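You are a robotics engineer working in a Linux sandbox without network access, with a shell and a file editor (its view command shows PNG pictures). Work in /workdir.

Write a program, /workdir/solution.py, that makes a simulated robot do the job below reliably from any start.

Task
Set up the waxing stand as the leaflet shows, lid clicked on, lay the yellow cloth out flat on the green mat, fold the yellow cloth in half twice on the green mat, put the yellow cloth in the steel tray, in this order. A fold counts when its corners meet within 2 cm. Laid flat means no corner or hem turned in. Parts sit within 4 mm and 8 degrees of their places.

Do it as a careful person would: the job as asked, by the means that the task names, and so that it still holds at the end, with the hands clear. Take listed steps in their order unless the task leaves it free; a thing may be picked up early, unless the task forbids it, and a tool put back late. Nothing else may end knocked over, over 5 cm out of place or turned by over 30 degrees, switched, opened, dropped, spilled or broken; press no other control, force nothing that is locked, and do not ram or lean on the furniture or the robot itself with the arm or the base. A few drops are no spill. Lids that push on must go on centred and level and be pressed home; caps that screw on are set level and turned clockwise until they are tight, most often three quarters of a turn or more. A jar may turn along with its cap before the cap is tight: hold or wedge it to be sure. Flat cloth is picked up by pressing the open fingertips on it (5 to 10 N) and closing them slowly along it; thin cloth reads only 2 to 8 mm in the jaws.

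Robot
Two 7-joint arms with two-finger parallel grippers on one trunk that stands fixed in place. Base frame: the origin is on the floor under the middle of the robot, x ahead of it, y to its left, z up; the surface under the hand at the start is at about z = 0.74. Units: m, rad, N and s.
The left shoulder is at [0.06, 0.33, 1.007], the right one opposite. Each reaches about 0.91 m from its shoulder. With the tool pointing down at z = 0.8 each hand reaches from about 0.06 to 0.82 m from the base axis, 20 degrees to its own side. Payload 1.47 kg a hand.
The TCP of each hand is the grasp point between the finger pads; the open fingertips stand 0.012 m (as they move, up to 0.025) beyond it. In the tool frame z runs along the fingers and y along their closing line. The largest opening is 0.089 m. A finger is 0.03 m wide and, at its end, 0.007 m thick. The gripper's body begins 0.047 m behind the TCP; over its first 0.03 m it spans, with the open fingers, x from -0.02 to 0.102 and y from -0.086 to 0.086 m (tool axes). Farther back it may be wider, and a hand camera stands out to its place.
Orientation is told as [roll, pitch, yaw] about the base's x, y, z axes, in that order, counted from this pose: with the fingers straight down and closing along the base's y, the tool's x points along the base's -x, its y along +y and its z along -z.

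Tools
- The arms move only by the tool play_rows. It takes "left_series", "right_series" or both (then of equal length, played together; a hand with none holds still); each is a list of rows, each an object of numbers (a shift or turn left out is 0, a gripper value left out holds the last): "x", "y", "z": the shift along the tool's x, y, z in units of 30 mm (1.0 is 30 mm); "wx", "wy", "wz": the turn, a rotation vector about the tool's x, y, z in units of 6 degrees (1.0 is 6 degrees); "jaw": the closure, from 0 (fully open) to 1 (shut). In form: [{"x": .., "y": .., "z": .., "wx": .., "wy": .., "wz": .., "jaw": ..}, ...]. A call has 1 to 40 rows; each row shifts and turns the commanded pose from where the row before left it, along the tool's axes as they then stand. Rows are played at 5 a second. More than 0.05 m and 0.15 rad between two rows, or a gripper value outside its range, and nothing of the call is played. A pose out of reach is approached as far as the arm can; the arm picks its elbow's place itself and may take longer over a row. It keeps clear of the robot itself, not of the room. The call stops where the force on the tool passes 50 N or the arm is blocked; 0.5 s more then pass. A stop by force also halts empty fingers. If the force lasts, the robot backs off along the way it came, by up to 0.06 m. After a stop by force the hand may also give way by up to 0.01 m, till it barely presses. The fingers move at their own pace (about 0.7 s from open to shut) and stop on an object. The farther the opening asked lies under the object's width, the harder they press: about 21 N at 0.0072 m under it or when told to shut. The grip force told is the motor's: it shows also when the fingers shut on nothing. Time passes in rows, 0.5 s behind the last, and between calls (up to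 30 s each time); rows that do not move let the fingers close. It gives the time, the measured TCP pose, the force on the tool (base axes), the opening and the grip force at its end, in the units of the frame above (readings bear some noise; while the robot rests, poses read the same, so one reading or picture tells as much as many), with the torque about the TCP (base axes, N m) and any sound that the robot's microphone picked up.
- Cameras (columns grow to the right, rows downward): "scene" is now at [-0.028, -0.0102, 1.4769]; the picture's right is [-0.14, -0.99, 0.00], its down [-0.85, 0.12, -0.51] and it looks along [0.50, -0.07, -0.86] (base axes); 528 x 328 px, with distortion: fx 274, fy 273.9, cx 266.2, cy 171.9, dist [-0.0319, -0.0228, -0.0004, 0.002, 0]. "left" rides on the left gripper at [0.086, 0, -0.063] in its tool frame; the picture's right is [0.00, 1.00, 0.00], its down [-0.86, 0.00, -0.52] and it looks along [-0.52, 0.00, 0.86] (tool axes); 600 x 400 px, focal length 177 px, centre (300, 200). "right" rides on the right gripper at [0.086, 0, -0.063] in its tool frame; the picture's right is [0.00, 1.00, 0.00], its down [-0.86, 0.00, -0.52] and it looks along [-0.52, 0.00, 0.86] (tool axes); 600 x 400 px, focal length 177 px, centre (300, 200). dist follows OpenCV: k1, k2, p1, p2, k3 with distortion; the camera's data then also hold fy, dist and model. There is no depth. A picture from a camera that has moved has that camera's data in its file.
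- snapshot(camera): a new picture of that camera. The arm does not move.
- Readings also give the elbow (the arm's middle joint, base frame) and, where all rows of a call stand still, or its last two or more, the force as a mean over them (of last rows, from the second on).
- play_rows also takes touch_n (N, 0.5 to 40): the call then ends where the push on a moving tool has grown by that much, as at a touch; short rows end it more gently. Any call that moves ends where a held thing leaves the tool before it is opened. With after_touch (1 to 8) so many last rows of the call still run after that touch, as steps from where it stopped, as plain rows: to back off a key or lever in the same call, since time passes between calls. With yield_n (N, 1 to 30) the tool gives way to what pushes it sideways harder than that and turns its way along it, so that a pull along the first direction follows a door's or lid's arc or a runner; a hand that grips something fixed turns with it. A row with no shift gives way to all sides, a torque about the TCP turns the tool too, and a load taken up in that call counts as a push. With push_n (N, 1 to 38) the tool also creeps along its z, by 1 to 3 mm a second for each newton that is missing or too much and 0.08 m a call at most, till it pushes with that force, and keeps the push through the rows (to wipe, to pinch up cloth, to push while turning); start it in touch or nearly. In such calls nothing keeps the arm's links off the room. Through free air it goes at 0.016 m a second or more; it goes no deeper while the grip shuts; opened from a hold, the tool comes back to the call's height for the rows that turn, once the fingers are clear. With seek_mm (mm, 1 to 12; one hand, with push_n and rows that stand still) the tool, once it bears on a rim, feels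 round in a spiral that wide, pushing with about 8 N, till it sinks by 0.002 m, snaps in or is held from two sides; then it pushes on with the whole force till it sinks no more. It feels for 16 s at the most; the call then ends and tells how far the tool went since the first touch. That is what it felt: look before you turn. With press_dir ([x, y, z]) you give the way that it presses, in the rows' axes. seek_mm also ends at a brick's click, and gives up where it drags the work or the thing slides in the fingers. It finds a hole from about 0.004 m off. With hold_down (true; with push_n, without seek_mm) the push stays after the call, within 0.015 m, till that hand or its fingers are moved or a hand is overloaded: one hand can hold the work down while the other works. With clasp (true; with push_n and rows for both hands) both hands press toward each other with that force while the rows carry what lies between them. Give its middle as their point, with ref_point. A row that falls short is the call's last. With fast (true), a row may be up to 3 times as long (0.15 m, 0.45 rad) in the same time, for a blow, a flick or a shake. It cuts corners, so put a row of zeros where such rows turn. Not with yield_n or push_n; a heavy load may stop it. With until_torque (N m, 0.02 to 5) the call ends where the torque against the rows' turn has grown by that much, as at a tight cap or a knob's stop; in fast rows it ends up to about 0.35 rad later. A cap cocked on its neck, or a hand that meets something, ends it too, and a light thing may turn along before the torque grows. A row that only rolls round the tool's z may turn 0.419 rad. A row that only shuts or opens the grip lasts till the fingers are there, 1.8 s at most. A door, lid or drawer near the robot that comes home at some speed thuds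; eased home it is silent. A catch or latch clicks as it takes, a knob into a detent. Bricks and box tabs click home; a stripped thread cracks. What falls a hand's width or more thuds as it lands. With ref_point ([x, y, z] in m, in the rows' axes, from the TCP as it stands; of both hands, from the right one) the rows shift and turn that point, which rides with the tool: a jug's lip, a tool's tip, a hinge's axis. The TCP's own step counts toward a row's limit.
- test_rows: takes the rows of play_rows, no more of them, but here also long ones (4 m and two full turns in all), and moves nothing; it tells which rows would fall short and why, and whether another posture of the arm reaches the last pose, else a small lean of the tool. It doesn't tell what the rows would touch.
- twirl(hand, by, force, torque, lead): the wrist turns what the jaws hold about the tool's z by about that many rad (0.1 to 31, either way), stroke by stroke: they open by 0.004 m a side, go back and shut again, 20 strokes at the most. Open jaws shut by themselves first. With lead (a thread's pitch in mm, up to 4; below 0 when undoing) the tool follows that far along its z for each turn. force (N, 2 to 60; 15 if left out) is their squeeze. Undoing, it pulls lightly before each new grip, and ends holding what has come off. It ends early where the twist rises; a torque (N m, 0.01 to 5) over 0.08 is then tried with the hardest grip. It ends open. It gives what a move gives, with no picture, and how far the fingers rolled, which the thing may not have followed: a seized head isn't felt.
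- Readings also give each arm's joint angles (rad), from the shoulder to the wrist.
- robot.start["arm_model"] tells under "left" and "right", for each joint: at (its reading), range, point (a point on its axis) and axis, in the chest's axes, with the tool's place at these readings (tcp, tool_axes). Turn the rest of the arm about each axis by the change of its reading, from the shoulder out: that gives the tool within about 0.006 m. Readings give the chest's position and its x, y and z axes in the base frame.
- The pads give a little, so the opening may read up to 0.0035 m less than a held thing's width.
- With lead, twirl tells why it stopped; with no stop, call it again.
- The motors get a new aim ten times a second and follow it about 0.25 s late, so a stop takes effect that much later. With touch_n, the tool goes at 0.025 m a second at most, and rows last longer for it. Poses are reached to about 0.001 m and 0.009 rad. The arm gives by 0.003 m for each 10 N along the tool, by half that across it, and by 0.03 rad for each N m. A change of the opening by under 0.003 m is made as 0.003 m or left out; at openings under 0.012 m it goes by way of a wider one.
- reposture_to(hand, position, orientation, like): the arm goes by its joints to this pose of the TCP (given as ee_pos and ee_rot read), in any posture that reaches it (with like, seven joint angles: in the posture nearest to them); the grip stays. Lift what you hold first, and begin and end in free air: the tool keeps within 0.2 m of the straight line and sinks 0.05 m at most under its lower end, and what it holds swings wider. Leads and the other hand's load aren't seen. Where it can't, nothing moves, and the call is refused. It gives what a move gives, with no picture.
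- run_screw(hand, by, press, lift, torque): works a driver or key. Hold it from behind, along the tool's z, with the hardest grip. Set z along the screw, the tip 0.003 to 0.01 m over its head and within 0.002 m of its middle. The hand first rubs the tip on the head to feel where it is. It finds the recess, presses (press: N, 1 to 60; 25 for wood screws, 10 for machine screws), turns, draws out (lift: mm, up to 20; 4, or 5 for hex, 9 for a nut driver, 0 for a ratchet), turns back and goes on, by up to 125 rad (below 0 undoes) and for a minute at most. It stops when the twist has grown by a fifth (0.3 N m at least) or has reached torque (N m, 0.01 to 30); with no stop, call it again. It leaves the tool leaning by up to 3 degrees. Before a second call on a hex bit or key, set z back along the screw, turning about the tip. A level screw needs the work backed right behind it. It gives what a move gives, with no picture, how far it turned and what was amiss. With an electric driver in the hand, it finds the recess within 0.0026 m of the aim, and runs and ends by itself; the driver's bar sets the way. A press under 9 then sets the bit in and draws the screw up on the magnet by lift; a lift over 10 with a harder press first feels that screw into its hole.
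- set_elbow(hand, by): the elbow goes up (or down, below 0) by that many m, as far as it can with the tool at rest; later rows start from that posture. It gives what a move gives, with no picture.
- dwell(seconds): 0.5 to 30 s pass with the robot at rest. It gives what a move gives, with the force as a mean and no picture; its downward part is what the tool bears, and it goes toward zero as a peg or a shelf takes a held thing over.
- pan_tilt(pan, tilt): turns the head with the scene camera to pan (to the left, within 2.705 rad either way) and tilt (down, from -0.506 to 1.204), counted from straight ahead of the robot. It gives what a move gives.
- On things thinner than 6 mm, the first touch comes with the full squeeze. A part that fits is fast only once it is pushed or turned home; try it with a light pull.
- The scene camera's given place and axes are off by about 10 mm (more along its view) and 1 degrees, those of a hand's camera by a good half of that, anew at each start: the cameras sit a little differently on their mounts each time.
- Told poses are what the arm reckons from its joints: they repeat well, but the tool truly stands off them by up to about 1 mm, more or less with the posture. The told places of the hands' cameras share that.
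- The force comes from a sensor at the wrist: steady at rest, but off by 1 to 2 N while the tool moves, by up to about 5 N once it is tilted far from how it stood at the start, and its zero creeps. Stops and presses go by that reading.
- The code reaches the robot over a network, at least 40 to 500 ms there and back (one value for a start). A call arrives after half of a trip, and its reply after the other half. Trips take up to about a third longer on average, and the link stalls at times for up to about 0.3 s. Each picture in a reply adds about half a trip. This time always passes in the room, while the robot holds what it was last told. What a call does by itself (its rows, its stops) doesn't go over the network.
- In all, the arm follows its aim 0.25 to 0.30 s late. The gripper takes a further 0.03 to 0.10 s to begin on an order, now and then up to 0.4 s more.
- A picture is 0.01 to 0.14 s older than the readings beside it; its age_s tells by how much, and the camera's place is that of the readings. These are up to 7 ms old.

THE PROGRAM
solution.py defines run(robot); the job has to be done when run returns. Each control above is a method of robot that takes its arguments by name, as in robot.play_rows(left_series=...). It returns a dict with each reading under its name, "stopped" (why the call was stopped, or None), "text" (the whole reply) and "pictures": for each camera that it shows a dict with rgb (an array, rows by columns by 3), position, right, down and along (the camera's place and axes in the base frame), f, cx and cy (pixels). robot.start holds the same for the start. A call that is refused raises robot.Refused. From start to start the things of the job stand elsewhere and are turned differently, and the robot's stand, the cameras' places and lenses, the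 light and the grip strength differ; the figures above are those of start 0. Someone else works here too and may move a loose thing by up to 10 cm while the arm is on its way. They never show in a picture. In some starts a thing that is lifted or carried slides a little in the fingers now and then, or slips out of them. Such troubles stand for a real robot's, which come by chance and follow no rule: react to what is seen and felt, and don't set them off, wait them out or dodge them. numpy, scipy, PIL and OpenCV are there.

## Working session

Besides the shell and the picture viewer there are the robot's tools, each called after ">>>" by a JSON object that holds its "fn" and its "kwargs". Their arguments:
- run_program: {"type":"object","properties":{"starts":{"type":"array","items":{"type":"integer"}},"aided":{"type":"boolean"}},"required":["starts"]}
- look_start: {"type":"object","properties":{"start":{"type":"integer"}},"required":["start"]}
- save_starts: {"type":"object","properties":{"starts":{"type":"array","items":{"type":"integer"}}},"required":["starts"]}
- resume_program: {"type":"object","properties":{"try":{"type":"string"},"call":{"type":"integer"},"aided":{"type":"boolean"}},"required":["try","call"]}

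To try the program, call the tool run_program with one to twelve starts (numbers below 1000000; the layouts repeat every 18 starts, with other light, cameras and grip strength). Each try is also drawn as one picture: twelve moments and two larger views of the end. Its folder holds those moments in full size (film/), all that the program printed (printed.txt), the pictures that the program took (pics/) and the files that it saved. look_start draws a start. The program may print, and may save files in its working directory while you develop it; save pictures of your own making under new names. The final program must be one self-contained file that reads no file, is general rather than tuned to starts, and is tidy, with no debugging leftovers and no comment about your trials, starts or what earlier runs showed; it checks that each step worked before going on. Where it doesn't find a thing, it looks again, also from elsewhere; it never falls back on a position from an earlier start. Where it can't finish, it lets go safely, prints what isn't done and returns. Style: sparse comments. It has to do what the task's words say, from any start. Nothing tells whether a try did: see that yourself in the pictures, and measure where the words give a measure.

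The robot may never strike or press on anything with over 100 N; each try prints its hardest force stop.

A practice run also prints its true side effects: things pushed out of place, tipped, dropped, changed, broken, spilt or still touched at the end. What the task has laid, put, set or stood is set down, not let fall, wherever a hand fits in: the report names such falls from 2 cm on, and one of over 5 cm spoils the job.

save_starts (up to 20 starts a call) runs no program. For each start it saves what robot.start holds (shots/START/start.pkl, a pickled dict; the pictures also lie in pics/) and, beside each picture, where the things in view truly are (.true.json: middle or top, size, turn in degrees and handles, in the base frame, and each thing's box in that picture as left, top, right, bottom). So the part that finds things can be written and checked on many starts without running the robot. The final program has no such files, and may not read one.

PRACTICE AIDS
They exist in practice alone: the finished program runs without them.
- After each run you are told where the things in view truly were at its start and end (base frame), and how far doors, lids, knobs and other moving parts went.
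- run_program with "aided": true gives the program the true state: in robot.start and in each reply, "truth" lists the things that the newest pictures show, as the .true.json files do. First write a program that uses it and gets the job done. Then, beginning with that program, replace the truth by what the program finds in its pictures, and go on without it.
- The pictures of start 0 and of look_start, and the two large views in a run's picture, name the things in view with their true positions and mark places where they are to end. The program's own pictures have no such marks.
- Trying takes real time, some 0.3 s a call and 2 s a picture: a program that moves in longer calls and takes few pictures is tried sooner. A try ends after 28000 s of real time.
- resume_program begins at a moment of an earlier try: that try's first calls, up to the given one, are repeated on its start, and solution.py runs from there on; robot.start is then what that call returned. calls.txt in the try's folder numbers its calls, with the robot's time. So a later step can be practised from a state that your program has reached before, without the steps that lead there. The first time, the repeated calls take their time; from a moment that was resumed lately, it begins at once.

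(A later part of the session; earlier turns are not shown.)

```bash
cd /workdir; cat dev/motion.py; cat dev/log.py; cat dev/run_cloth.py; cat dev/run_stand.py; cat dev/run_x.py
```

```text
import copy

import numpy as np
import cv2
from scipy import ndimage
from scipy.optimize import least_squares
from scipy.spatial.transform import Rotation

HANDS = ('left', 'right')
SIDE = {'left': 1, 'right': -1}
SHOULDER = {h: np.array([0.06, 0.33 * s, 1.007]) for h, s in SIDE.items()}
FINGERS_DOWN = np.diag([-1.0, 1.0, -1.0])
OPENING = 0.089
ARM_SPAN = 0.63
UP = np.array([0.0, 0.0, 1.0])


class Trouble(Exception):
    pass


def rotvec(v):
    return Rotation.from_rotvec(v).as_matrix()


def heading(a):
    return np.array([np.cos(a), np.sin(a)])


def bearing(v):
    return float(np.arctan2(v[1], v[0]))


def wrap(a, period=2 * np.pi):
    return (a + period / 2) % period - period / 2


def unit(v):
    return np.asarray(v, float) / max(np.linalg.norm(v), 1e-9)


def at(xy, z):
    return np.array([xy[0], xy[1], z], float)


def jaw_for(width):
    return float(np.clip(1 - width / OPENING, 0, 1))


def fingertip(width):
    """How far the fingertips stand beyond the TCP."""
    return 0.012 + 0.013 * np.sqrt(max(0.0, 1 - (width / OPENING) ** 2))


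def hand_boxes(width):
    """The gripper as boxes in the tool frame, each by two opposite corners; the first six are in its camera's view."""
    pad, tip = width / 2, fingertip(width)
    half = np.array([[(-0.015, pad, tip - 0.04), (0.015, pad + 0.008, tip)],
                     [(-0.016, pad, tip - 0.065), (0.016, pad + 0.021, tip - 0.038)],
                     [(-0.02, pad * 0.8, -0.06), (0.02, 0.052 + 0.4 * width, tip - 0.056)]])
    rest = [[(-0.04, -0.056, -0.3), (0.04, 0.056, -0.045)], [(0.03, -0.025, -0.1), (0.115, 0.025, -0.052)],
            [(-0.06, -0.03, -0.12), (0, 0.03, -0.075)]]
    return np.sort(np.concatenate([half, half * [1, -1, 1], rest]), axis=1)


def box_corners(box):
    return np.array(np.meshgrid(*box.T)).reshape(3, -1).T


def hand_points(pose, width):
    """Points along the edges of the gripper's boxes."""
    points = []
    for box in hand_boxes(width):
        corners = box_corners(box)
        for i, j in zip(*np.nonzero(np.triu((corners[:, None] != corners).sum(-1) == 1))):
            points += list(np.linspace(corners[i], corners[j], 2 + int(np.linalg.norm(corners[i] - corners[j]) / 0.03)))
    return np.unique(points, axis=0) @ pose.R.T + pose.p


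def clearance(pose, width, points):
    """The least distance of the gripper from a cloud of points."""
    local = ((points - pose.p) @ pose.R)[:, None]
    boxes = hand_boxes(width)
    outside = np.maximum(boxes[:, 0] - local, local - boxes[:, 1])
    return float(np.min(np.linalg.norm(np.maximum(outside, 0), axis=-1) + np.minimum(outside.max(-1), 0)))


class Pose:
    """Place of the TCP, yaw (not wrapped) and lean: the way the fingers point off the plumb line, in rad."""

    def __init__(self, p, yaw, lean=(0.0, 0.0)):
        self.p, self.yaw, self.lean = np.array(p, float), float(yaw), np.array(lean, float)

    @property
    def R(self):
        return rotvec([self.lean[1], -self.lean[0], 0]) @ rotvec([0, 0, self.yaw]) @ FINGERS_DOWN

    @staticmethod
    def of(p, R, near):
        z = R[:, 2]
        lean = unit(z[:2]) * np.arccos(np.clip(-z[2], -1, 1))
        flat = rotvec([-lean[1], lean[0], 0]) @ R @ FINGERS_DOWN
        return Pose(p, near + wrap(bearing(flat[:2, 0]) - near), lean)

    def shifted(self, d):
        return Pose(self.p + d, self.yaw, self.lean)

    def raised(self, z):
        return Pose(at(self.p, z), self.yaw, self.lean)

    def toward(self, other, t):
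        return Pose(self.p + t * (other.p - self.p), self.yaw + t * (other.yaw - self.yaw),
                    self.lean + t * (other.lean - self.lean))


def azimuth(hand, p):
    return bearing(np.asarray(p)[:2] - SHOULDER[hand][:2])


def stretch(hand, pose):
    """Distance from shoulder to wrist that the pose takes."""
    z = pose.R[:, 2]
    a = pose.p - 0.247 * z - SHOULDER[hand]
    along = a @ z
    return float(np.hypot(along, np.linalg.norm(a - along * z) - 0.076))


def wrist_room(hand, p, yaw):
    """How far the last joint stays from its ends, in rad."""
    return np.pi - 0.09 - abs(SIDE[hand] * (yaw - azimuth(hand, p)) - np.pi)


def reaching(hand, p, yaw, way=None, most=0.9):
    """The pose at p that leans no more than the reach needs."""
    way = heading(azimuth(hand, p)) if way is None else way
    for lean in np.arange(0, most + 0.01, 0.02):
        pose = Pose(p, yaw, lean * way)
        if stretch(hand, pose) <= ARM_SPAN:
            break
    return pose


class Body:
    """Moves the arms and keeps the newest readings."""

    def __init__(self, robot):
        self.robot = robot
        self.state = dict(robot.start)
        self.aim = {h: self.pose(h) for h in HANDS}
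        self.snaps = 0

    def call(self, name, **args):
        reply = getattr(self.robot, name)(**args)
        self.state.update({k: v for k, v in reply.items() if k != 'pictures'})
        self.snaps += any(line.startswith('heard') and ('snap' in line or 'click' in line)
                          for line in reply['text'].splitlines())
        return reply

    def pose(self, hand):
        p = np.array(self.state[hand + '_ee_pos'])
        R = Rotation.from_euler('xyz', self.state[hand + '_ee_rot']).as_matrix() @ FINGERS_DOWN
        near = azimuth(hand, p) + SIDE[hand] * (self.state[hand + '_joint angles'][6] + np.pi)
        return Pose.of(p, R, near)

    def width(self, hand):
        return self.state[hand + '_gripper_width']

    def force(self, hand):
        return np.array(self.state[hand + '_force'])

    @staticmethod
    def rows_through(poses):
        rows = []
        for a, b in zip(poses, poses[1:]):
            shift = a.R.T @ (b.p - a.p) / 0.03
            turn = Rotation.from_matrix(a.R.T @ b.R).as_rotvec() / np.radians(6)
            rows.append(dict(zip(('x', 'y', 'z', 'wx', 'wy', 'wz'), map(float, (*shift, *turn)))))
        return rows

    def steps(self, routes, step):
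        tracks = {h: [self.aim[h]] for h in routes}
        for leg in zip(*routes.values()):
            legs = {h: (tracks[h][-1], b) for h, b in zip(routes, leg)}
            n = max(max(np.linalg.norm(b.p - a.p) / step,
                        np.hypot(b.yaw - a.yaw, np.linalg.norm(b.lean - a.lean)) / 0.135)
                    for a, b in legs.values())
            n = max(1, int(np.ceil(n - 1e-6)))
            for h, (a, b) in legs.items():
                tracks[h] += [a.toward(b, (i + 1) / n) for i in range(n)]
        return tracks

    def follow(self, routes, step=0.045, jaw=None, rest=0, **options):
        """Takes the hands through their lists of poses; tells whether they got to the end."""
        tracks = self.steps(routes, step)
        for track in tracks.values():
            track += [track[-1]] * rest
        count = len(next(iter(tracks.values()))) - 1
        for i in range(0, count, 40):
            series = {}
            for h, track in tracks.items():
                rows = series[h + '_series'] = self.rows_through(track[i:i + 41])
                closure = jaw.get(h) if isinstance(jaw, dict) else jaw
                if closure is not None:
                    rows[0]['jaw'] = float(closure)
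            reply = self.call('play_rows', **series, **options)
            arrived = not reply['stopped']
            for h, track in tracks.items():
                goal, now = track[min(i + 40, count)], self.pose(h)
                near = np.linalg.norm(now.p - goal.p) < 0.004 and np.linalg.norm(now.R - goal.R) < 0.06
                self.aim[h] = goal if near and not reply['stopped'] else now
                arrived = arrived and near
            if not arrived:
                return False
        return True

    def go(self, hand, *poses, **options):
        return self.follow({hand: poses}, **options)

    def grip(self, hands, closures, **options):
        rows = [{'jaw': float(c)} for c in closures]
        reply = self.call('play_rows', **{h + '_series': rows for h in hands}, **options)
        if 'push_n' in options:
            self.aim.update({h: self.pose(h) for h in hands})
        return reply


LOG = open('log.txt', 'w')
np.set_printoptions(precision=4, suppress=True, linewidth=200)
BODY = []
def log(*a):
    print('%6.1f' % (BODY[0].state['clock'] if BODY else 0), '#%d' % COUNT[0], *[str(x).replace('np.float64', '').replace('array', '').replace('\n ', '') if not isinstance(x, str) else x for x in a], file=LOG, flush=True)
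COUNT = [0]
ELB = {}
def elbow_off(b, h):
    return float(SIDE[h] * (np.array(b.state[h + '_elbow'])[:2] - SHOULDER[h][:2]) @ heading(azimuth(h, b.state[h + '_ee_pos']) + np.pi / 2))
_init, _call = Body.__init__, Body.call
def init(s, robot):
    _init(s, robot); BODY.append(s)
def call(s, name, **k):
    COUNT[0] += 1
    o = _call(s, name, **k)
    for h in HANDS:
        e = elbow_off(s, h)
        if abs(e) > 0.09 and abs(e - ELB.get(h, 0)) > 0.03: log('   elbow', h, round(e, 2), name)
        if abs(e - ELB.get(h, 0)) > 0.03: ELB[h] = e
    extra = [l for l in o['text'].split('\n') if l and not any(l.startswith(w) for w in ('clock', 'left_', 'right_', 'chest', 'head', 'left joints', 'right joints', 'pictures', 'taken'))]
    extra = [e for e in extra if 'changed by as much' not in e and 'stops so far' not in e and not (name == 'set_elbow' and 'out of reach' in e)]
    if extra: log('   >>', name, [e[:200] for e in extra])
    return o
Body.__init__, Body.call = init, call
def true(name):
    return [t for t in BODY[0].state.get('truth', []) if name in t['name']]
def truth(stand, part, tag):
    b = BODY[0]
    if 'truth' not in b.state: return
    if tag != 'set': b.call('snapshot', camera='left')
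    key = {'pot': 'wax pot', 'billet': 'sample billet'}.get(part.name, part.name.split()[-1])
    T = true(key)
    if T:
        p = b.pose('left').p
        t = min(T, key=lambda t: np.linalg.norm(t['centre'] - p))
        s = stand.seat(part.seat)
        log('   TRUE', tag, part.name, 'rel tcp', ((t['centre'] - p) * 1000).round(1), 'rel seat', ((t['centre'][:2] - s[:2]) * 1000).round(1), 'z', t['foot_top_z'], 'tilt', t['tilt'], 'yaw', round(np.degrees(wrap(np.radians(t['yaw']) - s[2], np.pi))))
import pickle
def own():
    c = true('yellow cloth')
    return np.array(c[0]['own_corners']) if c else None
def cloth_truth(tag=''):
    c = true('yellow cloth')
    if c:
        o = own()
        log('   TRUE', tag, c[0]['own_corners'], 'open', c[0]['lies_open'], 'top', c[0]['top_z'], 'd01 12 23 30 02 13', [round(1000 * np.linalg.norm(o[i] - o[j])) for i, j in ((0, 1), (1, 2), (2, 3), (3, 0), (0, 2), (1, 3))])
SHOWN = [0]
def show(seen, *points):
    im = np.repeat(seen.mask[..., None].astype(np.uint8) * 120, 3, 2)
    def px(p): return tuple(int(v) for v in np.rint((np.asarray(p)[:2] - seen.plan.xy[0, 0]) / seen.plan.cell)[::-1])
    for p in points: cv2.circle(im, px(p), 4, (0, 255, 0), 1)
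    if own() is not None:
        for p in own(): cv2.circle(im, px(p), 3, (0, 0, 255), -1)
    SHOWN[0] += 1
    cv2.imwrite('sil_%02d.png' % SHOWN[0], im[::-1, ::-1])
def checkpoint(site, tag):
    pickle.dump({k: v for k, v in vars(site).items() if k != 'body'}, open('site.pkl', 'wb'))
    log('CHECKPOINT', tag)
def resume(robot, run):
    b = Body(robot); site = Site(b)
    vars(site).update(pickle.load(open(f'/workdir/runs/{run}/site.pkl', 'rb')))
    return b, site, Cloth(site)
def refresh(cam='scene'):
    BODY[0].call('snapshot', camera=cam)
def guarded(f):
    def run(robot):
        try: f(robot)
        except Exception:
            import traceback; log('CRASH', traceback.format_exc()[-700:])
    return run
def variant():
    n = int(open('/workdir/dev/variant').read()); open('/workdir/dev/variant', 'w').write(str(n + 1)); log('VARIANT', n); return n
def stage(tag):
    c = true('yellow cloth')
    if c:
        o = own(); D = lambda i, j, n=3: round(1000 * np.linalg.norm((o[i] - o[j])[:n]))
        P = [(0, 1), (1, 2), (2, 3), (3, 0), (0, 2), (1, 3)]
        log('STAGE', tag, 'open', c[0]['lies_open'], [D(*p) for p in P], 'xy', [D(*p, 2) for p in P] if tag in ('fold1', 'fold2', 'tray') else '', 'z', ((o[:, 2] - 0.744) * 1000).round().astype(int).tolist())
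def verbose(*hands):
    inner = Body.call
    def call(s, name, **k):
        o = inner(s, name, **k)
        if name != 'snapshot':
            for h in hands:
                p = s.pose(h); log('    ', name[:4], 'push' if 'push_n' in k else '', h[0], p.p, round(p.yaw, 2), p.lean.round(2), 'q', np.round(s.state[h + '_joint angles'], 2), 'F', s.force(h), 'st', round(stretch(h, p), 3))
        return o
    Body.call = call
START = [0]
def calibrated(robot):
    import glob, json, os
    for d in sorted(glob.glob('/workdir/runs/09[05-9]_start*') + glob.glob('/workdir/runs/1[0-9][0-9]_start*')):
        f = d + '/pics/000_left.json'
        if os.path.exists(f) and os.path.exists(d + '/site.pkl') and np.allclose(json.load(open(f))['position'], robot.start['pictures']['left']['position'], atol=2e-4):
            b, site, c = resume(robot, d.split('/')[-1]); checkpoint(site, 'cached ' + d[-12:]); START[0] = int(d.split('start')[1])
            b.follow({h: [b.aim[h].raised(max(1.03, b.aim[h].p[2]))] for h in HANDS}, jaw=1); site.park(*HANDS)
            return b, site, c
    b = Body(robot); site = Site(b)
    site.find_mat()
    views = site.study_mat('left'); site.note_leaflet(views); site.park('left')
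    site.study_mat('right'); site.park('right'); checkpoint(site, 'calibrated')
    return b, site, Cloth(site)
@guarded
def run(robot):
    b,site,c=calibrated(robot)
    k=[0,1,2,3,8,9,10,11,12,13,15,17].index(START[0])
    c.rounds=2
    ROLL[0]=0.8*(k%2); log('STAGE roll',ROLL[0])
    seen=c.lay_out(None)
    seen,ok=c.fold_twice(seen)
    if ok:
        c.aside('left'); c.find_tray()
        c.attempt(c.stow,seen); c.look_at('right',c.tray,-3); stage('tray')
def run(robot):
    b=Body(robot);site=Site(b)
    site.find_mat();log('mat',site.mat)
    views=site.study_mat('left');log('mat',site.mat,site.mounts)
    st=Stand(site);st.survey(views);log('mat',site.mat,site.mounts,'leaflet',site.leaflet,'plate',st.plate,st.loose)
    st.set_up()
    site.park('left');site.look('scene')
@guarded
def run(robot):
    b,site,c=resume(robot,'098_start9'); checkpoint(site,'')
    seen=c.survey(); c.tray=np.array([0.418,-0.461,-0.124])
    c.aside('left')
    if variant()%2: c.attempt(c.stow2,seen)
    else: c.attempt(c.stow,seen,0.031)
    c.look_at('right',c.tray,-3); stage('tray')
```

```bash
cd /workdir; sed -n 236,450p dev/cloth.py
```

```text
                break
            self.slide({h: swung(aim[h], gain * o * abs(o) ** 0.5 * aim[h].R[:2, 1]) for h, o in off.items()},
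                       {h: [j] * 2 for h, j in jaws.items()}, push)

    def rise(self, hands, by=0.04, **options):
        self.body.follow({h: [drawn_in(h, self.body.aim[h].shifted(by * UP))] for h in hands}, step=0.02, **options)

    def pinch(self, pinches, push=9, top=LYING, **options):
        """Pinches up the cloth and lifts it a little; tells whether each of the hands has it."""
        poses, cloud = {}, self.site.cloud()
        for hand, pinch in pinches.items():
            other = [self.site.other_hand(hand)] * (len(pinches) == 1) + [hand_points(p, pinch.width) for p in poses.values()]
            poses[hand] = self.pinch_pose(hand, pinch, top + 0.004, np.concatenate([cloud] + other))
        if len(poses) == 2 and hands_apart(poses, pinch.width) < 0.008:
            log('too close')
            return False
        self.press(poses, {h: jaw_for(p.width) for h, p in pinches.items()}, push)
        return self.gather(pinches, push, **options)

    def close(self, pinches, push):
        jaws = {h: jaw_for(p.width) for h, p in pinches.items()}
        if not any(p.step for p in pinches.values()):
            self.level_pads(jaws, push)
        self.drag({h: p.shift * p.way for h, p in pinches.items()}, {h: np.linspace(j, 1, 9)[1:] for h, j in jaws.items()}, push)
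        self.pinched.update({h: self.body.aim[h] for h in pinches})
        log('pinched', [(self.body.aim[h].p, self.body.aim[h].lean.round(2), self.body.width(h)) for h in pinches])
        for _ in range(2):
            self.rise(pinches, 0.012, jaw=1, rest=2)
            if all(self.body.width(h) < 0.004 for h in pinches):
                break
        log('lifted', [self.body.width(h) for h in pinches]); cloth_truth()

    def close_again(self, pinches, push):
        """Lets the pinched ridge stand and gathers more cloth into it."""
        body, jaws = self.body, {h: jaw_for(p.width) for h, p in pinches.items()}
        goals = {h: self.pinched[h].shifted(at(p.middle - self.fingertips(h), 0.004)) for h, p in pinches.items()}
        body.follow({h: [body.aim[h]] * 2 + [p.raised(body.aim[h].p[2]), p] for h, p in goals.items()}, jaw=jaws, step=0.01)
        self.bear(jaws, push)
        self.close(pinches, push)

    def fingertips(self, hand):
        pose = self.pinched[hand]
        return (pose.p + SHUT * pose.R[:, 2])[:2]

    def gather(self, pinches, push, firm=0.0014, wider=0.044):
        """Closes the pads along the cloth; a hand that has too little of it gathers more at the same place."""
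        self.close(pinches, push)
        for _ in range(2):
            weak = {h: Pinch.around(self.fingertips(h), p.way, wider) for h, p in pinches.items() if self.body.width(h) < firm}
            if weak:
                self.close_again(weak, push)
            firm = 0.0014
        return self.holding(*pinches)

    def holding(self, *hands):
        return all(self.body.width(h) > 0.001 for h in hands)

    def carry(self, routes, step=0.03, **options):
        body = self.body
        for leg in zip(*routes.values()):
            for _ in range(3):
                arrived = body.follow({h: [p] for h, p in zip(routes, leg)}, step=step, **options)
                if not self.holding(*routes):
                    raise Slipped('the cloth slipped out of the fingers')
                for hand in routes:
                    self.site.tuck(hand)
                if arrived:
                    break

    @staticmethod
    def held(hand, point, yaw):
        return reaching(hand, point, yaw, most=1.2)

    def let_go(self, *hands):
        self.body.grip(hands, [jaw_for(0.03)] * 2)
        self.rise(hands, 0.06)

    def find(self):
        """Looks for the cloth with the head; gives a point on it."""
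        site = self.site
        site.park(*HANDS)
        for pan, tilt in ((-0.35, 0.95), (0, 1.0), (-0.7, 0.9), (0.4, 0.9)):
            self.body.call('pan_tilt', pan=pan, tilt=tilt)
            seen = Silhouette([site.look('scene')], site.mat[:2] + [0, -0.1], 0.55, TABLE + 0.025, 0.004, 0.5)
            if seen.share > 0.06:
                return seen.thickest()
        raise Trouble('the yellow cloth is not to be seen')

    def view_heap(self):
        """Finds the cloth, and at first the tray that it lies in."""
        site, point = self.site, self.find() if self.whereabouts is None else self.whereabouts
        for attempt in range(4):
            view = site.look_from('right', at(point, 1.08 + 0.03 * attempt), jaw=1, behind=0.06)
            for place in TRAY.search([view], point - 0.12, point + 0.12) if self.tray is None else []:
                self.tray = place
            seen = Silhouette([view], point, 0.27, TABLE + 0.015, least=0.45)
            if seen and seen.whole and self.tray is not None:
                break
            point = seen.centre if seen else self.find()
        if not seen:
            raise Trouble('the yellow cloth is not to be seen')
        return seen

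    def over_rim(self, point):
        """How far the point lies outside the tray's rim, and the way along the rim there."""
        local = turned(point - self.tray[:2], -self.tray[2])
        return np.abs(local).max() - 0.109, heading(self.tray[2] + np.pi / 2 * (abs(local[0]) > abs(local[1])))

    def take_tip(self, favoured=(0, 0)):
        """Takes the cloth with the right hand by the tip that sticks out most; gives the way from there into it."""
        def merit(tip):
            reach = np.linalg.norm(tip - SHOULDER['right'][:2])
            return np.linalg.norm(tip - middle) + tip @ favoured - 3 * max(0, reach - 0.74, 0.3 - reach)

        for attempt in range(5):
            seen = self.view_heap()
            middle = self.tray[:2] if self.over_rim(seen.centre)[0] < 0 else seen.centre
            tip, inward = max((seen.tip(heading(a), 0.06) for a in np.arange(0, 6.2, np.pi / 12)), key=lambda t: merit(t[0]))
            place = tip + (0.038 + 0.01 * attempt) * inward
            outside, along = self.over_rim(place)
            if abs(outside) > 0.04:
                place, along = place + 0.005 * inward, turned(inward, np.pi / 4)
            log('heap', self.tray, tip, inward, place, outside, seen.whole); show(seen, tip, place)
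            yaw = -1.45 * np.pi - wrap(np.pi / 2 - bearing(inward))
            if self.pinch({'right': Pinch.around(place, along, 0.044, yaw)}, top=TABLE + 0.03, firm=0.0018):
                return inward
            self.let_go('right')
        raise Trouble('the cloth could not be picked up')

    def trail(self, yaw):
        """Lets the cloth hang from the right hand and draws it out over the mat to the right."""
        here, ahead = self.body.aim['right'], np.interp(self.centre[0], (0.4, 0.65), (0.04, -0.1))
        start, end = self.spot(ahead, 0.13, 1.19), self.spot(ahead, -0.35, 0.84)
        way = [at((here.p + start) / 2 if here.p[1] > self.centre[1] - 0.2 or here.p[2] > 0.82 else here.p, start[2]), start]
        way += list(np.linspace(start - 0.06 * UP, end, 4))
        yaw = np.clip(wrap(yaw + np.pi) - np.pi, azimuth('right', start) - 5.9, azimuth('right', end) - 0.25)
        log('trail', round(here.yaw, 2), round(yaw, 2))
        yaws = np.interp(range(len(way)), (0, 1), (here.yaw, yaw))
        self.carry({'right': [self.held('right', p, yaw) for p, yaw in zip(way, yaws)]}, step=0.04)
        log('trailed'); cloth_truth()
        self.whereabouts = end[:2] + [0, 0.18]
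        return end[:2] + [0.02, 0.35]

    def corner_pinch(self, hand, seen, way, turn=0.0, inset=0.013):
        """A pinch on the side hem by a corner, its ridge along the hem between the hands; and whether the corner lies open."""
        corner, hems = seen.corner(way)
        along, inward = hems[::SIDE[hand] * self.end]
        lengths = seen.straight(corner, along, inward), seen.straight(corner, inward, along)
        clean = abs(along @ inward) < 0.22 and lengths[0] > FLAP + 0.026 and lengths[1] > 0.028
        log('tip', corner, along, inward, clean, [round(1000 * v) for v in lengths]); show(seen, corner)
        return Pinch.around(corner + FLAP * along + inset * inward, along, 0.04, SIDE[hand] * np.pi / 2 + turn), clean

    def pair(self, ahead, z, gap, yaws):
        return {h: [self.held(h, self.spot(ahead, side * gap / 2, z), yaws[h])] for h, side in SIDE.items()}

    def tension(self):
        return (self.body.force('right') - self.body.force('left'))[1] / 2

    def hang(self, ahead, depth, apart, yaws):
        """Lifts the cloth till it hangs taut between the hands; gives their height and distance."""
        body, top = self.body, MAT_TOP + SHUT + depth + 0.015
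        here = {h: body.aim[h] for h in HANDS}
        gap = np.clip(np.linalg.norm(here['left'].p - here['right'].p) - 0.015, 0.15, apart)
        there = self.pair(ahead, top, gap, yaws)
        for turn in (0.5, 1, 0):
            half = {h: self.held(h, (here[h].p + there[h][0].p) / 2 + 0.03 * UP, here[h].toward(there[h][0], turn).yaw) for h in HANDS}
            room = min(hands_apart(dict(zip(HANDS, pair))) for pair in zip(*body.steps({h: [half[h]] + there[h] for h in HANDS}, 0.05).values()))
            if room > 0.008:
                break
        else:
            raise Slipped('the hands are in the way of each other')
        self.carry({h: [half[h]] + there[h] for h in HANDS}, rest=2)
        slack, trace = self.tension(), []
        while gap < apart - 0.001:
            gap = min(apart, gap + 0.009)
            self.carry(self.pair(ahead, top, gap, yaws), rest=2)
            trace.append(round(self.tension() - slack, 1))
            if self.tension() > slack + 1.2:
                gap -= 0.006
                break
        log('hanging', round(gap, 3), 'room', round(room, 3), round(slack, 1), trace); cloth_truth()
        return top, gap

    def lay(self, begin, end, depth, apart, yaws, roll=0.0):
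        begin, end = np.clip([begin, end], 0.23 - self.centre[0], [0.88, 0.9] - self.centre[0])
        top, gap = self.hang(begin, depth, apart, yaws)
        if roll:
            rolled = self.pair(begin + 0.12 * roll, top, gap, yaws)
            self.carry({h: [drawn_in(h, swung(p, [roll, 0]))] for h, (p,) in rolled.items()}, rest=4); cloth_truth('rolled')
            self.carry(self.pair(begin, top, gap, yaws))
        for share in (0, 0.5, 1):
            self.carry(self.pair(begin + share * (end - begin), top - 0.025 + share * (0.85 - top), gap, yaws))
        log('laid'); cloth_truth()
        return gap

    def open_up(self, regrip):
        """From any state to lying open: one corner trails, the next two hang from the diagonal."""
        end, turn = self.end, self.end * np.pi / 4
        self.aside('left')
        inward = self.take_tip()
        if regrip:
            self.trail(self.body.aim['right'].yaw)
            self.let_go('right')
            inward = self.take_tip((0, 1))
        face_up = self.body.aim['right'].yaw + np.pi / 2 - bearing(inward)
        for twist in TWISTS:
            tail = self.trail(face_up + twist)
            seen = self.look_at('left', tail, np.pi / 2 + turn)
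            if not seen:
                return False
            pinch, clean = self.corner_pinch('left', seen, [0, 1], turn)
            if clean or twist == TWISTS[-1]:
                break
            self.aside('left')
        if not self.pinch({'left': pinch}):
```

```bash
cd /workdir; cat dev/site.py; cat dev/vision.py
```

```text
MAT = Shape(rectangle(MAT_SIDE, MAT_SIDE), MAT_TOP, 'green', 0.15, cell=0.007, yaws=(-0.8, 0.8))
PLATE = Shape(rectangle(0.25, 0.1), 0.748, 'bright', 0.3, cell=0.004)
LEAFLET = Shape(rectangle(0.03, 0.42), 0.745, 'bright', 0.4, cell=0.005, sides=(1, 2, 3), yaws=(-0.7, 0.7))
TRAY = Shape(rectangle(0.218, 0.218), 0.765, 'pale', 0.11, cell=0.003, yaws=(-np.pi / 4, np.pi / 4))
TRAY.cues = [('pale', (-0.5, 1, -0.5))]
CAMERA = np.array([0.086, 0, -0.063])
PARK = {h: Pose([0.34, 0.42 * s, 1.06], 2.6 * s) for h, s in SIDE.items()}


def prism(outline, place, low, high):
    points = along_outline(outline, 0.008)[0]
    heights = np.linspace(low, high, int((high - low) / 0.012) + 2)
    return placed(np.concatenate([level(points, z) for z in heights]), place)


def strain(hand, pose):
    """What a pose costs the arm; infinite out of reach."""
    span = stretch(hand, pose)
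    if not 0.135 < span < ARM_SPAN or wrist_room(hand, pose.p, pose.yaw) < 0.12:
        return np.inf
    return 40 * max(0, 0.19 - span) + 20 * max(0, span - 0.6) + 2.5 * np.linalg.norm(pose.lean)


def own_yaw(hand, p, yaw):
    """The same yaw, counted as the hand's last joint can take it."""
    middle = azimuth(hand, p) + SIDE[hand] * np.pi
    return middle + wrap(yaw - middle)


def drawn_in(hand, pose):
    while stretch(hand, pose) > ARM_SPAN:
        pose = pose.shifted(at(-0.005 * heading(azimuth(hand, pose.p)), 0))
    return pose


class Site:
    """What is known of the table, and moves that keep clear of it."""

    def __init__(self, body):
        self.body = body
        self.mounts = {}
        self.obstacles = {}
        self.mat = self.leaflet = None

    def cloud(self, but=()):
        return np.concatenate([[[0, 0, 0]]] + [c for name, c in self.obstacles.items() if name not in but])

    def room(self, pose, width, cloud):
        corners = np.concatenate([box_corners(box) for box in hand_boxes(width)[[1, 2, 4, 5, 6, 7, 8]]])
        near = cloud[np.linalg.norm(cloud - pose.p + 0.1 * pose.R[:, 2], axis=1) < 0.25]
        above = np.min(corners @ pose.R[2]) + pose.p[2] - TABLE
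        return min(above, clearance(pose, width, near)) if len(near) else above

    def other_hand(self, hand):
        other = HANDS[hand == 'left']
        pose = self.body.aim[other]
        wrist = pose.p - 0.27 * pose.R[:, 2]
        arm = np.linspace(wrist, self.body.state[other + '_elbow'], 8)[:, None] + 0.06 * np.r_[np.eye(3), -np.eye(3)]
        return np.r_[hand_points(pose, self.body.width(other)), arm.reshape(-1, 3)]

    def route(self, hand, goal, floor, width, but=()):
        """The lowest clear way up, across and down."""
        here, cloud = self.body.aim[hand], np.r_[self.cloud(but), self.other_hand(hand)]
        options = []
        for rise in np.arange(0, 0.2, 0.03):
            a, b = (drawn_in(hand, p.raised(max(p.p[2], floor + rise))) for p in (here, goal))
            for share in (0.5, 0.0, 1.0):
                middle = a.toward(b, share)
                middle = drawn_in(hand, Pose((a.p + b.p) / 2, middle.yaw, middle.lean))
                poses = [p.toward(q, t) for p, q in ((a, middle), (middle, b)) for t in np.linspace(0, 1, 7)]
                room = min(self.room(p, width, cloud) for p in poses)
                sound = all(stretch(hand, p) > 0.135 and wrist_room(hand, p.p, p.yaw) > 0 for p in poses)
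                options.append((min(room, 0.02) - (not sound), -len(options), [a, middle, b, goal]))
                if options[-1][0] >= 0.02:
                    return options[-1][2]
        return max(options)[2]

    def tuck(self, hand):
        elbow = np.array(self.body.state[hand + '_elbow'])[:2] - SHOULDER[hand][:2]
        if abs(elbow @ heading(azimuth(hand, self.body.aim[hand].p) + np.pi / 2)) > 0.07:
            self.body.call('set_elbow', hand=hand, by=0.2)

    def travel(self, hand, goal, floor=0.86, jaw=None, but=(), **options):
        body = self.body
        width = body.width(hand) if jaw is None else max(body.width(hand), OPENING * (1 - jaw))
        self.tuck(hand)
        arrived = body.go(hand, *self.route(hand, goal, floor, width, but), jaw=jaw, rest=2, **options)
        self.tuck(hand)
        return arrived

    def park(self, *hands):
        for hand in hands:
            self.travel(hand, PARK[hand], floor=0.95)

    def look(self, camera):
        view = View(self.body.call('snapshot', camera=camera)['pictures'][camera], self.mounts.get(camera, np.zeros(6)))
        if camera in HANDS:
            pose = self.body.pose(camera)
            for box in [*hand_boxes(self.body.width(camera))[:6], np.array([(-0.03, -0.056, -0.056), (0.032, 0.056, -0.045)])]:
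                view.hide(box_corners(box) @ pose.R.T + pose.p)
        return view

    def viewpoint(self, hand, point, yaw=None, lean=None, behind=0.0):
        """A pose that brings the hand's camera to the point or as near to it as may be."""
        cloud, way = np.r_[self.cloud(), self.other_hand(hand)], heading(azimuth(hand, point))
        wish = self.body.aim[hand].yaw if yaw is None else own_yaw(hand, point, yaw)
        options = []
        for turn in np.arange(-3, 3.1, 0.25):
            for tilt in [0 * way, 0.2 * way, 0.4 * way] if lean is None else [lean]:
                for back in (0, 0.02, 0.05, 0.1, 0.15, 0.2, 0.3, -0.05, -0.1):
                    pose = Pose(point, wish + turn, tilt)
                    pose = pose.shifted(at(-back * way, 0) - pose.R @ (CAMERA - [behind, 0, 0]))
                    cost = strain(hand, pose) + 25 * abs(back) + abs(turn) * (0.3 if yaw is None else 4)
                    options.append((cost, len(options), pose))
        for cost, _, pose in sorted(options):
            if np.isfinite(cost) and self.room(pose, OPENING, cloud) > 0.02:
                return pose
        raise Trouble('found no place to look from')

    def look_from(self, hand, point, yaw=None, lean=None, jaw=None, behind=0.0):
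        self.travel(hand, self.viewpoint(hand, point, yaw, lean, behind), jaw=jaw)
        return self.look(hand)

    def find_mat(self):
        self.body.follow({h: [self.body.aim[h].raised(max(1.03, self.body.aim[h].p[2]))] for h in HANDS}, jaw=1)
        self.park(*HANDS)
        for head in (None, (0, 1.0), (0.4, 0.9), (-0.4, 0.9), (0, 0.7)):
            if head:
                self.body.call('pan_tilt', pan=head[0], tilt=head[1])
            view = self.look('scene')
            for place in MAT.search([view], (0.25, -0.5), (0.85, 0.5)):
                self.mat, share = MAT.fit([view], place)
                if share > 0.4:
                    return
        raise Trouble('the green mat is not to be seen')

    def calibrate(self, camera, views):
        """Finds how a camera really sits, from the mat's edges in its pictures."""
        x = np.r_[np.zeros(6), self.mat]
        doubt = np.r_[[0.02] * 3, [0.01] * 3, [0.02, 0.02, 0.05] if camera in HANDS else [1e-5] * 3]

        def misfit(y, seen):
            for view in views:
                view.set_mount(y[:6])
            return np.r_[MAT.misfit(views, seen, y[6:]), (y - np.r_[np.zeros(6), self.mat]) / doubt]

        for reach in (25, 8, 3, 2):
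            seen = [MAT.sightings(view, x[6:], reach, all_sides=True) for view in views]
            x = least_squares(misfit, x, loss='cauchy', f_scale=reach / 6, x_scale=doubt, args=(seen,)).x
            off = misfit(x, seen)[:-9]
        if np.sum(np.abs(off) < 1) < 100 * len(views):
            return False
        self.mounts[camera], self.mat = x[:6], x[6:]
        return True

    def study_mat(self, hand):
        side, views = SIDE[hand], []
        for attempt in range(2):
            for ahead, aside, height, yaw, lean in ((0.05, 0.2, 0.28, 3.1, 0), (0.05, -0.05, 0.2, 3.1, 0),
                                                    (-0.1, -0.1, 0.25, 1.6, 0), (0.0, -0.05, 0.25, 1.6, 0.4),
                                                    (-0.1, 0.1, 0.3, 0.3, 0)):
                point = at(self.mat[:2] + [ahead, side * aside], TABLE + height + 0.03 * attempt)
                views.append(self.look_from(hand, point, side * yaw, np.array([0, -side * lean]), jaw=1))
            if self.calibrate(hand, views):
                return views
        raise Trouble(f'the {hand} camera does not show the mat clearly')

    def note_leaflet(self, views):
        for place in LEAFLET.search(views, self.mat[:2] + [0.1, -0.3], self.mat[:2] + [0.45, 0.7]):
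            across, up = np.meshgrid(np.linspace(-0.22, 0.22, 23), np.linspace(0, 1, 18))
            sheet = np.stack([0.193 * up - 0.018, across, TABLE + 0.268 * up], -1).reshape(-1, 3)
            self.leaflet, self.obstacles['leaflet'] = place, placed(sheet, place)

    def behind_leaflet(self, xy):
        if self.leaflet is None:
            return np.zeros(xy.shape[:-1], bool)
        ahead, aside = np.moveaxis(turned(xy - self.leaflet[:2], -self.leaflet[2]), -1, 0)
        return (ahead > -0.02) & (np.abs(aside) < 0.21 + 0.2 * ahead)


TABLE = 0.74
MAT_TOP = 0.743
MAT_SIDE = 0.39


def turned(points, yaw):
    points = np.asarray(points, float)
    R = rotvec([0, 0, yaw])
    return points @ R.T if points.shape[-1] == 3 else points @ R[:2, :2].T


def placed(points, place):
    """Points of a model that stands at place: x, y and yaw."""
    points = turned(points, place[2])
    points[..., :2] += place[:2]
    return points


def level(xy, z):
    xy = np.asarray(xy, float)
    return np.concatenate([xy, np.full(xy.shape[:-1] + (1,), z)], -1)


def rectangle(length, width):
    return np.array([[1, -1], [1, 1], [-1, 1], [-1, -1]]) * [length / 2, width / 2]


def circle(radius, n=24):
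    return radius * heading(np.arange(n) * 2 * np.pi / n).T


def along_outline(corners, spacing, margin=0.0):
    """Points on the sides of a polygon, and the way of the side at each."""
    points, ways = [], []
    for a, b in zip(corners, np.roll(corners, -1, 0)):
        length = np.linalg.norm(b - a)
        n = max(1, int((length - 2 * margin) / spacing))
        for s in margin + (np.arange(n) + 0.5) / n * (length - 2 * margin):
            points.append(a + s * unit(b - a))
            ways.append(unit(b - a))
    return np.array(points), np.array(ways)


def sample(image, px):
    return ndimage.map_coordinates(image, [px[..., 1], px[..., 0]], order=1, mode='nearest')


class View:
    """A picture with its camera; mount is the camera's turn and shift from where it is told to be."""

    def __init__(self, picture, mount=np.zeros(6)):
        self.rgb = np.asarray(picture['rgb'], np.float32)
        self.told = np.array(picture['position']), np.array([picture[k] for k in ('right', 'down', 'along')])
        self.focal = np.array([picture['f'], picture.get('fy', picture['f'])])
        self.centre = np.array([picture['cx'], picture['cy']]) - 0.5
        self.dist = np.array(picture.get('dist', np.zeros(5)), float)
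        self.clear = np.ones(self.rgb.shape[:2], np.uint8)
        self.set_mount(mount)

    def set_mount(self, mount):
        position, axes = self.told
        self.position, self.axes = position + mount[3:] @ axes, rotvec(mount[:3]) @ axes

    def distort(self, u):
        k1, k2, p1, p2, k3 = self.dist
        x, y = u[..., 0], u[..., 1]
        r = np.minimum(x * x + y * y, 2.0)
        scale = 1 + r * (k1 + r * (k2 + r * k3))
        return np.stack([x * scale + 2 * p1 * x * y + p2 * (r + 2 * x * x),
                         y * scale + 2 * p2 * x * y + p1 * (r + 2 * y * y)], -1)

    def project(self, points):
        c = (np.asarray(points) - self.position) @ self.axes.T
        return self.distort(c[..., :2] / np.maximum(c[..., 2:], 1e-3)) * self.focal + self.centre

    def rays(self, px):
        seen = (np.asarray(px, float) - self.centre) / self.focal
        u = seen.copy()
        for _ in range(8 if self.dist.any() else 0):
            u += seen - self.distort(u)
        return level(u, 1.0) @ self.axes

    def on_level(self, px, z):
        rays = self.rays(px)
        return self.position[:2] + rays[..., :2] * (z - self.position[2]) / np.minimum(rays[..., 2:], -1e-3)

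    def shows(self, px):
        rows, columns = self.clear.shape
        i = np.rint(np.clip(px, -1, 1e4)).astype(int)
        inside = (i[..., 0] > 0) & (i[..., 0] < columns - 1) & (i[..., 1] > 0) & (i[..., 1] < rows - 1)
        return inside & (self.clear[np.clip(i[..., 1], 0, rows - 1), np.clip(i[..., 0], 0, columns - 1)] > 0)

    def hide(self, points, margin=3):
        points = points[(points - self.position) @ self.axes[2] > 0.01]
        if len(points):
            hull = cv2.convexHull(np.rint(self.project(points)).astype(np.int32))
            cv2.fillConvexPoly(self.clear, hull, 0)
            cv2.polylines(self.clear, [hull], True, 0, 2 * margin)

    def edges(self, image, points, ways, reach, least=2.5):
        """Where the image falls most steeply across each piece of an outline that runs anticlockwise from above."""
        px = self.project(points)
        way = self.project(points + 0.001 * ways) - px
        normal = way[:, ::-1] * [-1, 1] / np.linalg.norm(way, axis=1, keepdims=True)
        offsets = np.arange(-reach - 1, reach + 1.1, 0.5)
        lines = px[:, None] + offsets[:, None] * normal[:, None]
        fall = -ndimage.gaussian_filter1d(sample(image, lines), 1.6, axis=1, order=1, mode='nearest') * 2
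        best = np.clip(fall.argmax(1), 1, len(offsets) - 2)
        a, b, c = (fall[np.arange(len(px)), best + k] for k in (-1, 0, 1))
        shift = offsets[best] + 0.25 * np.clip((a - c) / np.minimum(a - 2 * b + c, -1e-9), -2, 2)
        found = px + shift[:, None] * normal
        good = (b > least) & (np.abs(shift) < reach) & self.shows(found + 3 * normal) & self.shows(found - 3 * normal)
        return good, found, normal

    def tone(self, name, linear=False):
        """How much each pixel has of a colour. On the log scale shade matters little; the linear keeps edges true."""
        r, g, b = np.moveaxis(self.rgb if linear else np.log(self.rgb + 12), -1, 0)
        return {'bright': lambda: r,
                'dark': lambda: -g,
                'pale': lambda: b,
                'green': lambda: g - r,
                'warm': lambda: r - b,
                'blue': lambda: b - r,
                'red': lambda: r - g - np.abs(g - b),
                'yellow': lambda: np.minimum(r, g) - b,
                'orange': lambda: np.minimum(r - b, 2.5 * (g - b))}[name]()


class Plan:
    """A grid over a part of the table, on which pictures are laid out as seen from straight above."""

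    def __init__(self, low, high, cell):
        self.cell = cell
        self.xy = np.stack(np.meshgrid(*(np.arange(a, b, cell) for a, b in zip(low, high)), indexing='ij'), -1)

    def of(self, view, image, z):
        px = view.project(level(self.xy, z)).astype(np.float32)
        laid = cv2.remap(image, px[..., 0], px[..., 1], cv2.INTER_LINEAR)
        return np.where(view.shows(px), laid, np.nan)


class Shape:
    """The outline of a thing's top, and the colour in which it stands out."""

    def __init__(self, outline, z, tone, least, solid_from=None, cell=0.002, sides=range(4), yaws=None, rim=False):
        self.outline, self.z, self.tone, self.least, self.cell, self.sides = outline, z, tone, least, cell, sides
        self.edge = 'dark' if rim else tone
        self.cues = [(tone, (1, 0, -1))] + [('dark', (0.5, -1, 0.5))] * rim
        self.radius = np.linalg.norm(outline, axis=1).max()
        self.round = len(outline) > 4
        self.yaws = [0.0] if self.round else np.arange(*(yaws or (0, np.pi)), 2 * cell / self.radius)
        self.levels = [z] if solid_from is None else [solid_from, (solid_from + z) / 2, z]
        self.points, self.ways = along_outline(level(outline, z), min(0.005, self.radius / 20), 0 if self.round else 0.002)
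        self.outward = self.ways[:, 1::-1] * [1, -1]
        self.side = np.rint(np.arctan2(self.outward[:, 1], self.outward[:, 0]) / (np.pi / 2)).astype(int) % 4

    def lifted(self, rise):
        shape = copy.copy(self)
        shape.z, shape.points, shape.levels = self.z + rise, self.points + rise * UP, [z + rise for z in self.levels]
        return shape

    def near(self, views, place, within):
        """The outline's place if it is found close to the given one."""
        starts = self.search(views, place[:2] - within - self.cell, place[:2] + within + self.cell)
        for start, least in [(start, 0.55) for start in starts] + [(place, 0.8)]:
            found, share = self.fit(views, start)
            if share > least:
                return found
        return None

    def laid_out(self, views, plan, tone):
        laid = np.array([np.min([plan.of(v, v.tone(tone), z) for z in self.levels], 0) for v in views])
        seen = np.isfinite(laid).sum(0)
        nearest = ndimage.distance_transform_edt(seen == 0, return_distances=False, return_indices=True)
        image = np.nansum(laid, 0) / np.maximum(seen, 1)
        return cv2.GaussianBlur((image[tuple(nearest)] if seen.any() else image).astype(np.float32), (0, 0), 0.7)

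    def search(self, views, low, high, count=1, barred=None):
        """The best places of the outline, judged mainly by the contrast at its weakest side."""
        cell, half = self.cell, int(self.radius / self.cell) + 4
        plan = Plan(np.subtract(low, half * cell), np.add(high, half * cell), cell)
        cues = [(self.laid_out(views, plan, tone), weights) for tone, weights in self.cues]
        best, turn = np.full(plan.xy.shape[:2], -9.0), np.zeros(plan.xy.shape[:2])
        for yaw in self.yaws:
            scores = np.zeros((len(self.sides),) + best.shape)
            for score, side in zip(scores, self.sides):
                for image, weights in cues:
                    kernel = np.zeros((2 * half + 1,) * 2, np.float32)
                    for offset, weight in zip((-1.8, 0, 1.8), weights):
                        points = (self.points[:, :2] + offset * cell * self.outward)[self.side == side]
                        cells = np.rint(turned(points, yaw) / cell).astype(int) + half
                        np.add.at(kernel, tuple(cells.T), weight / len(points))
                    score += cv2.filter2D(image, -1, kernel)
            score = 0.8 * scores.min(0) + 0.2 * scores.mean(0)
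            turn[score > best] = yaw
            best = np.maximum(best, score)
        best[np.any((plan.xy < low) | (plan.xy > high), -1)] = -9
        if barred:
            best[barred(plan.xy)] = -9
        found = []
        while len(found) < count and best.max() > self.least:
            i = np.unravel_index(best.argmax(), best.shape)
            found.append(np.r_[plan.xy[i], turn[i]])
            self.last = best[i]
            best[np.linalg.norm(plan.xy - plan.xy[i], axis=-1) < 0.035] = -9
        return found

    def sightings(self, view, place, reach, all_sides=False):
        """Edge points for the sides that face away from the camera: only they are true outlines."""
        points = placed(self.points, place)
        good, found, normal = view.edges(view.tone(self.edge, linear=True), points, turned(self.ways, place[2]), reach)
        away = np.sum(turned(self.outward, place[2]) * (view.position - points)[:, :2], 1) < 0.004
        away = (away | all_sides) & view.shows(view.project(points))
        good &= away
        return self.points[good], found[good], normal[good], away.sum()

    @staticmethod
    def misfit(views, sightings, place):
        return np.concatenate([np.sum((v.project(placed(points, place)) - found) * normal, 1)
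                               for v, (points, found, normal, _) in zip(views, sightings)])

    def fit(self, views, place, reaches=(7, 3, 2)):
        """Refines a place on the edges in the pictures; gives it and the share of the outline that bears it out."""
        for reach in reaches:
            seen, start = [self.sightings(v, place, reach) for v in views], np.array(place, float)
            result = least_squares(lambda p: np.r_[self.misfit(views, seen, p), (p - start) * [50, 50, 2]], start,
                                   loss='cauchy', f_scale=reach / 4, x_scale=[0.002, 0.002, 0.03])
            place = result.x
        shown = max(sum(s[3] for s in seen), 0.25 * len(self.points))
        return place, np.sum(np.abs(result.fun[:-3]) < 1.5) / shown
```

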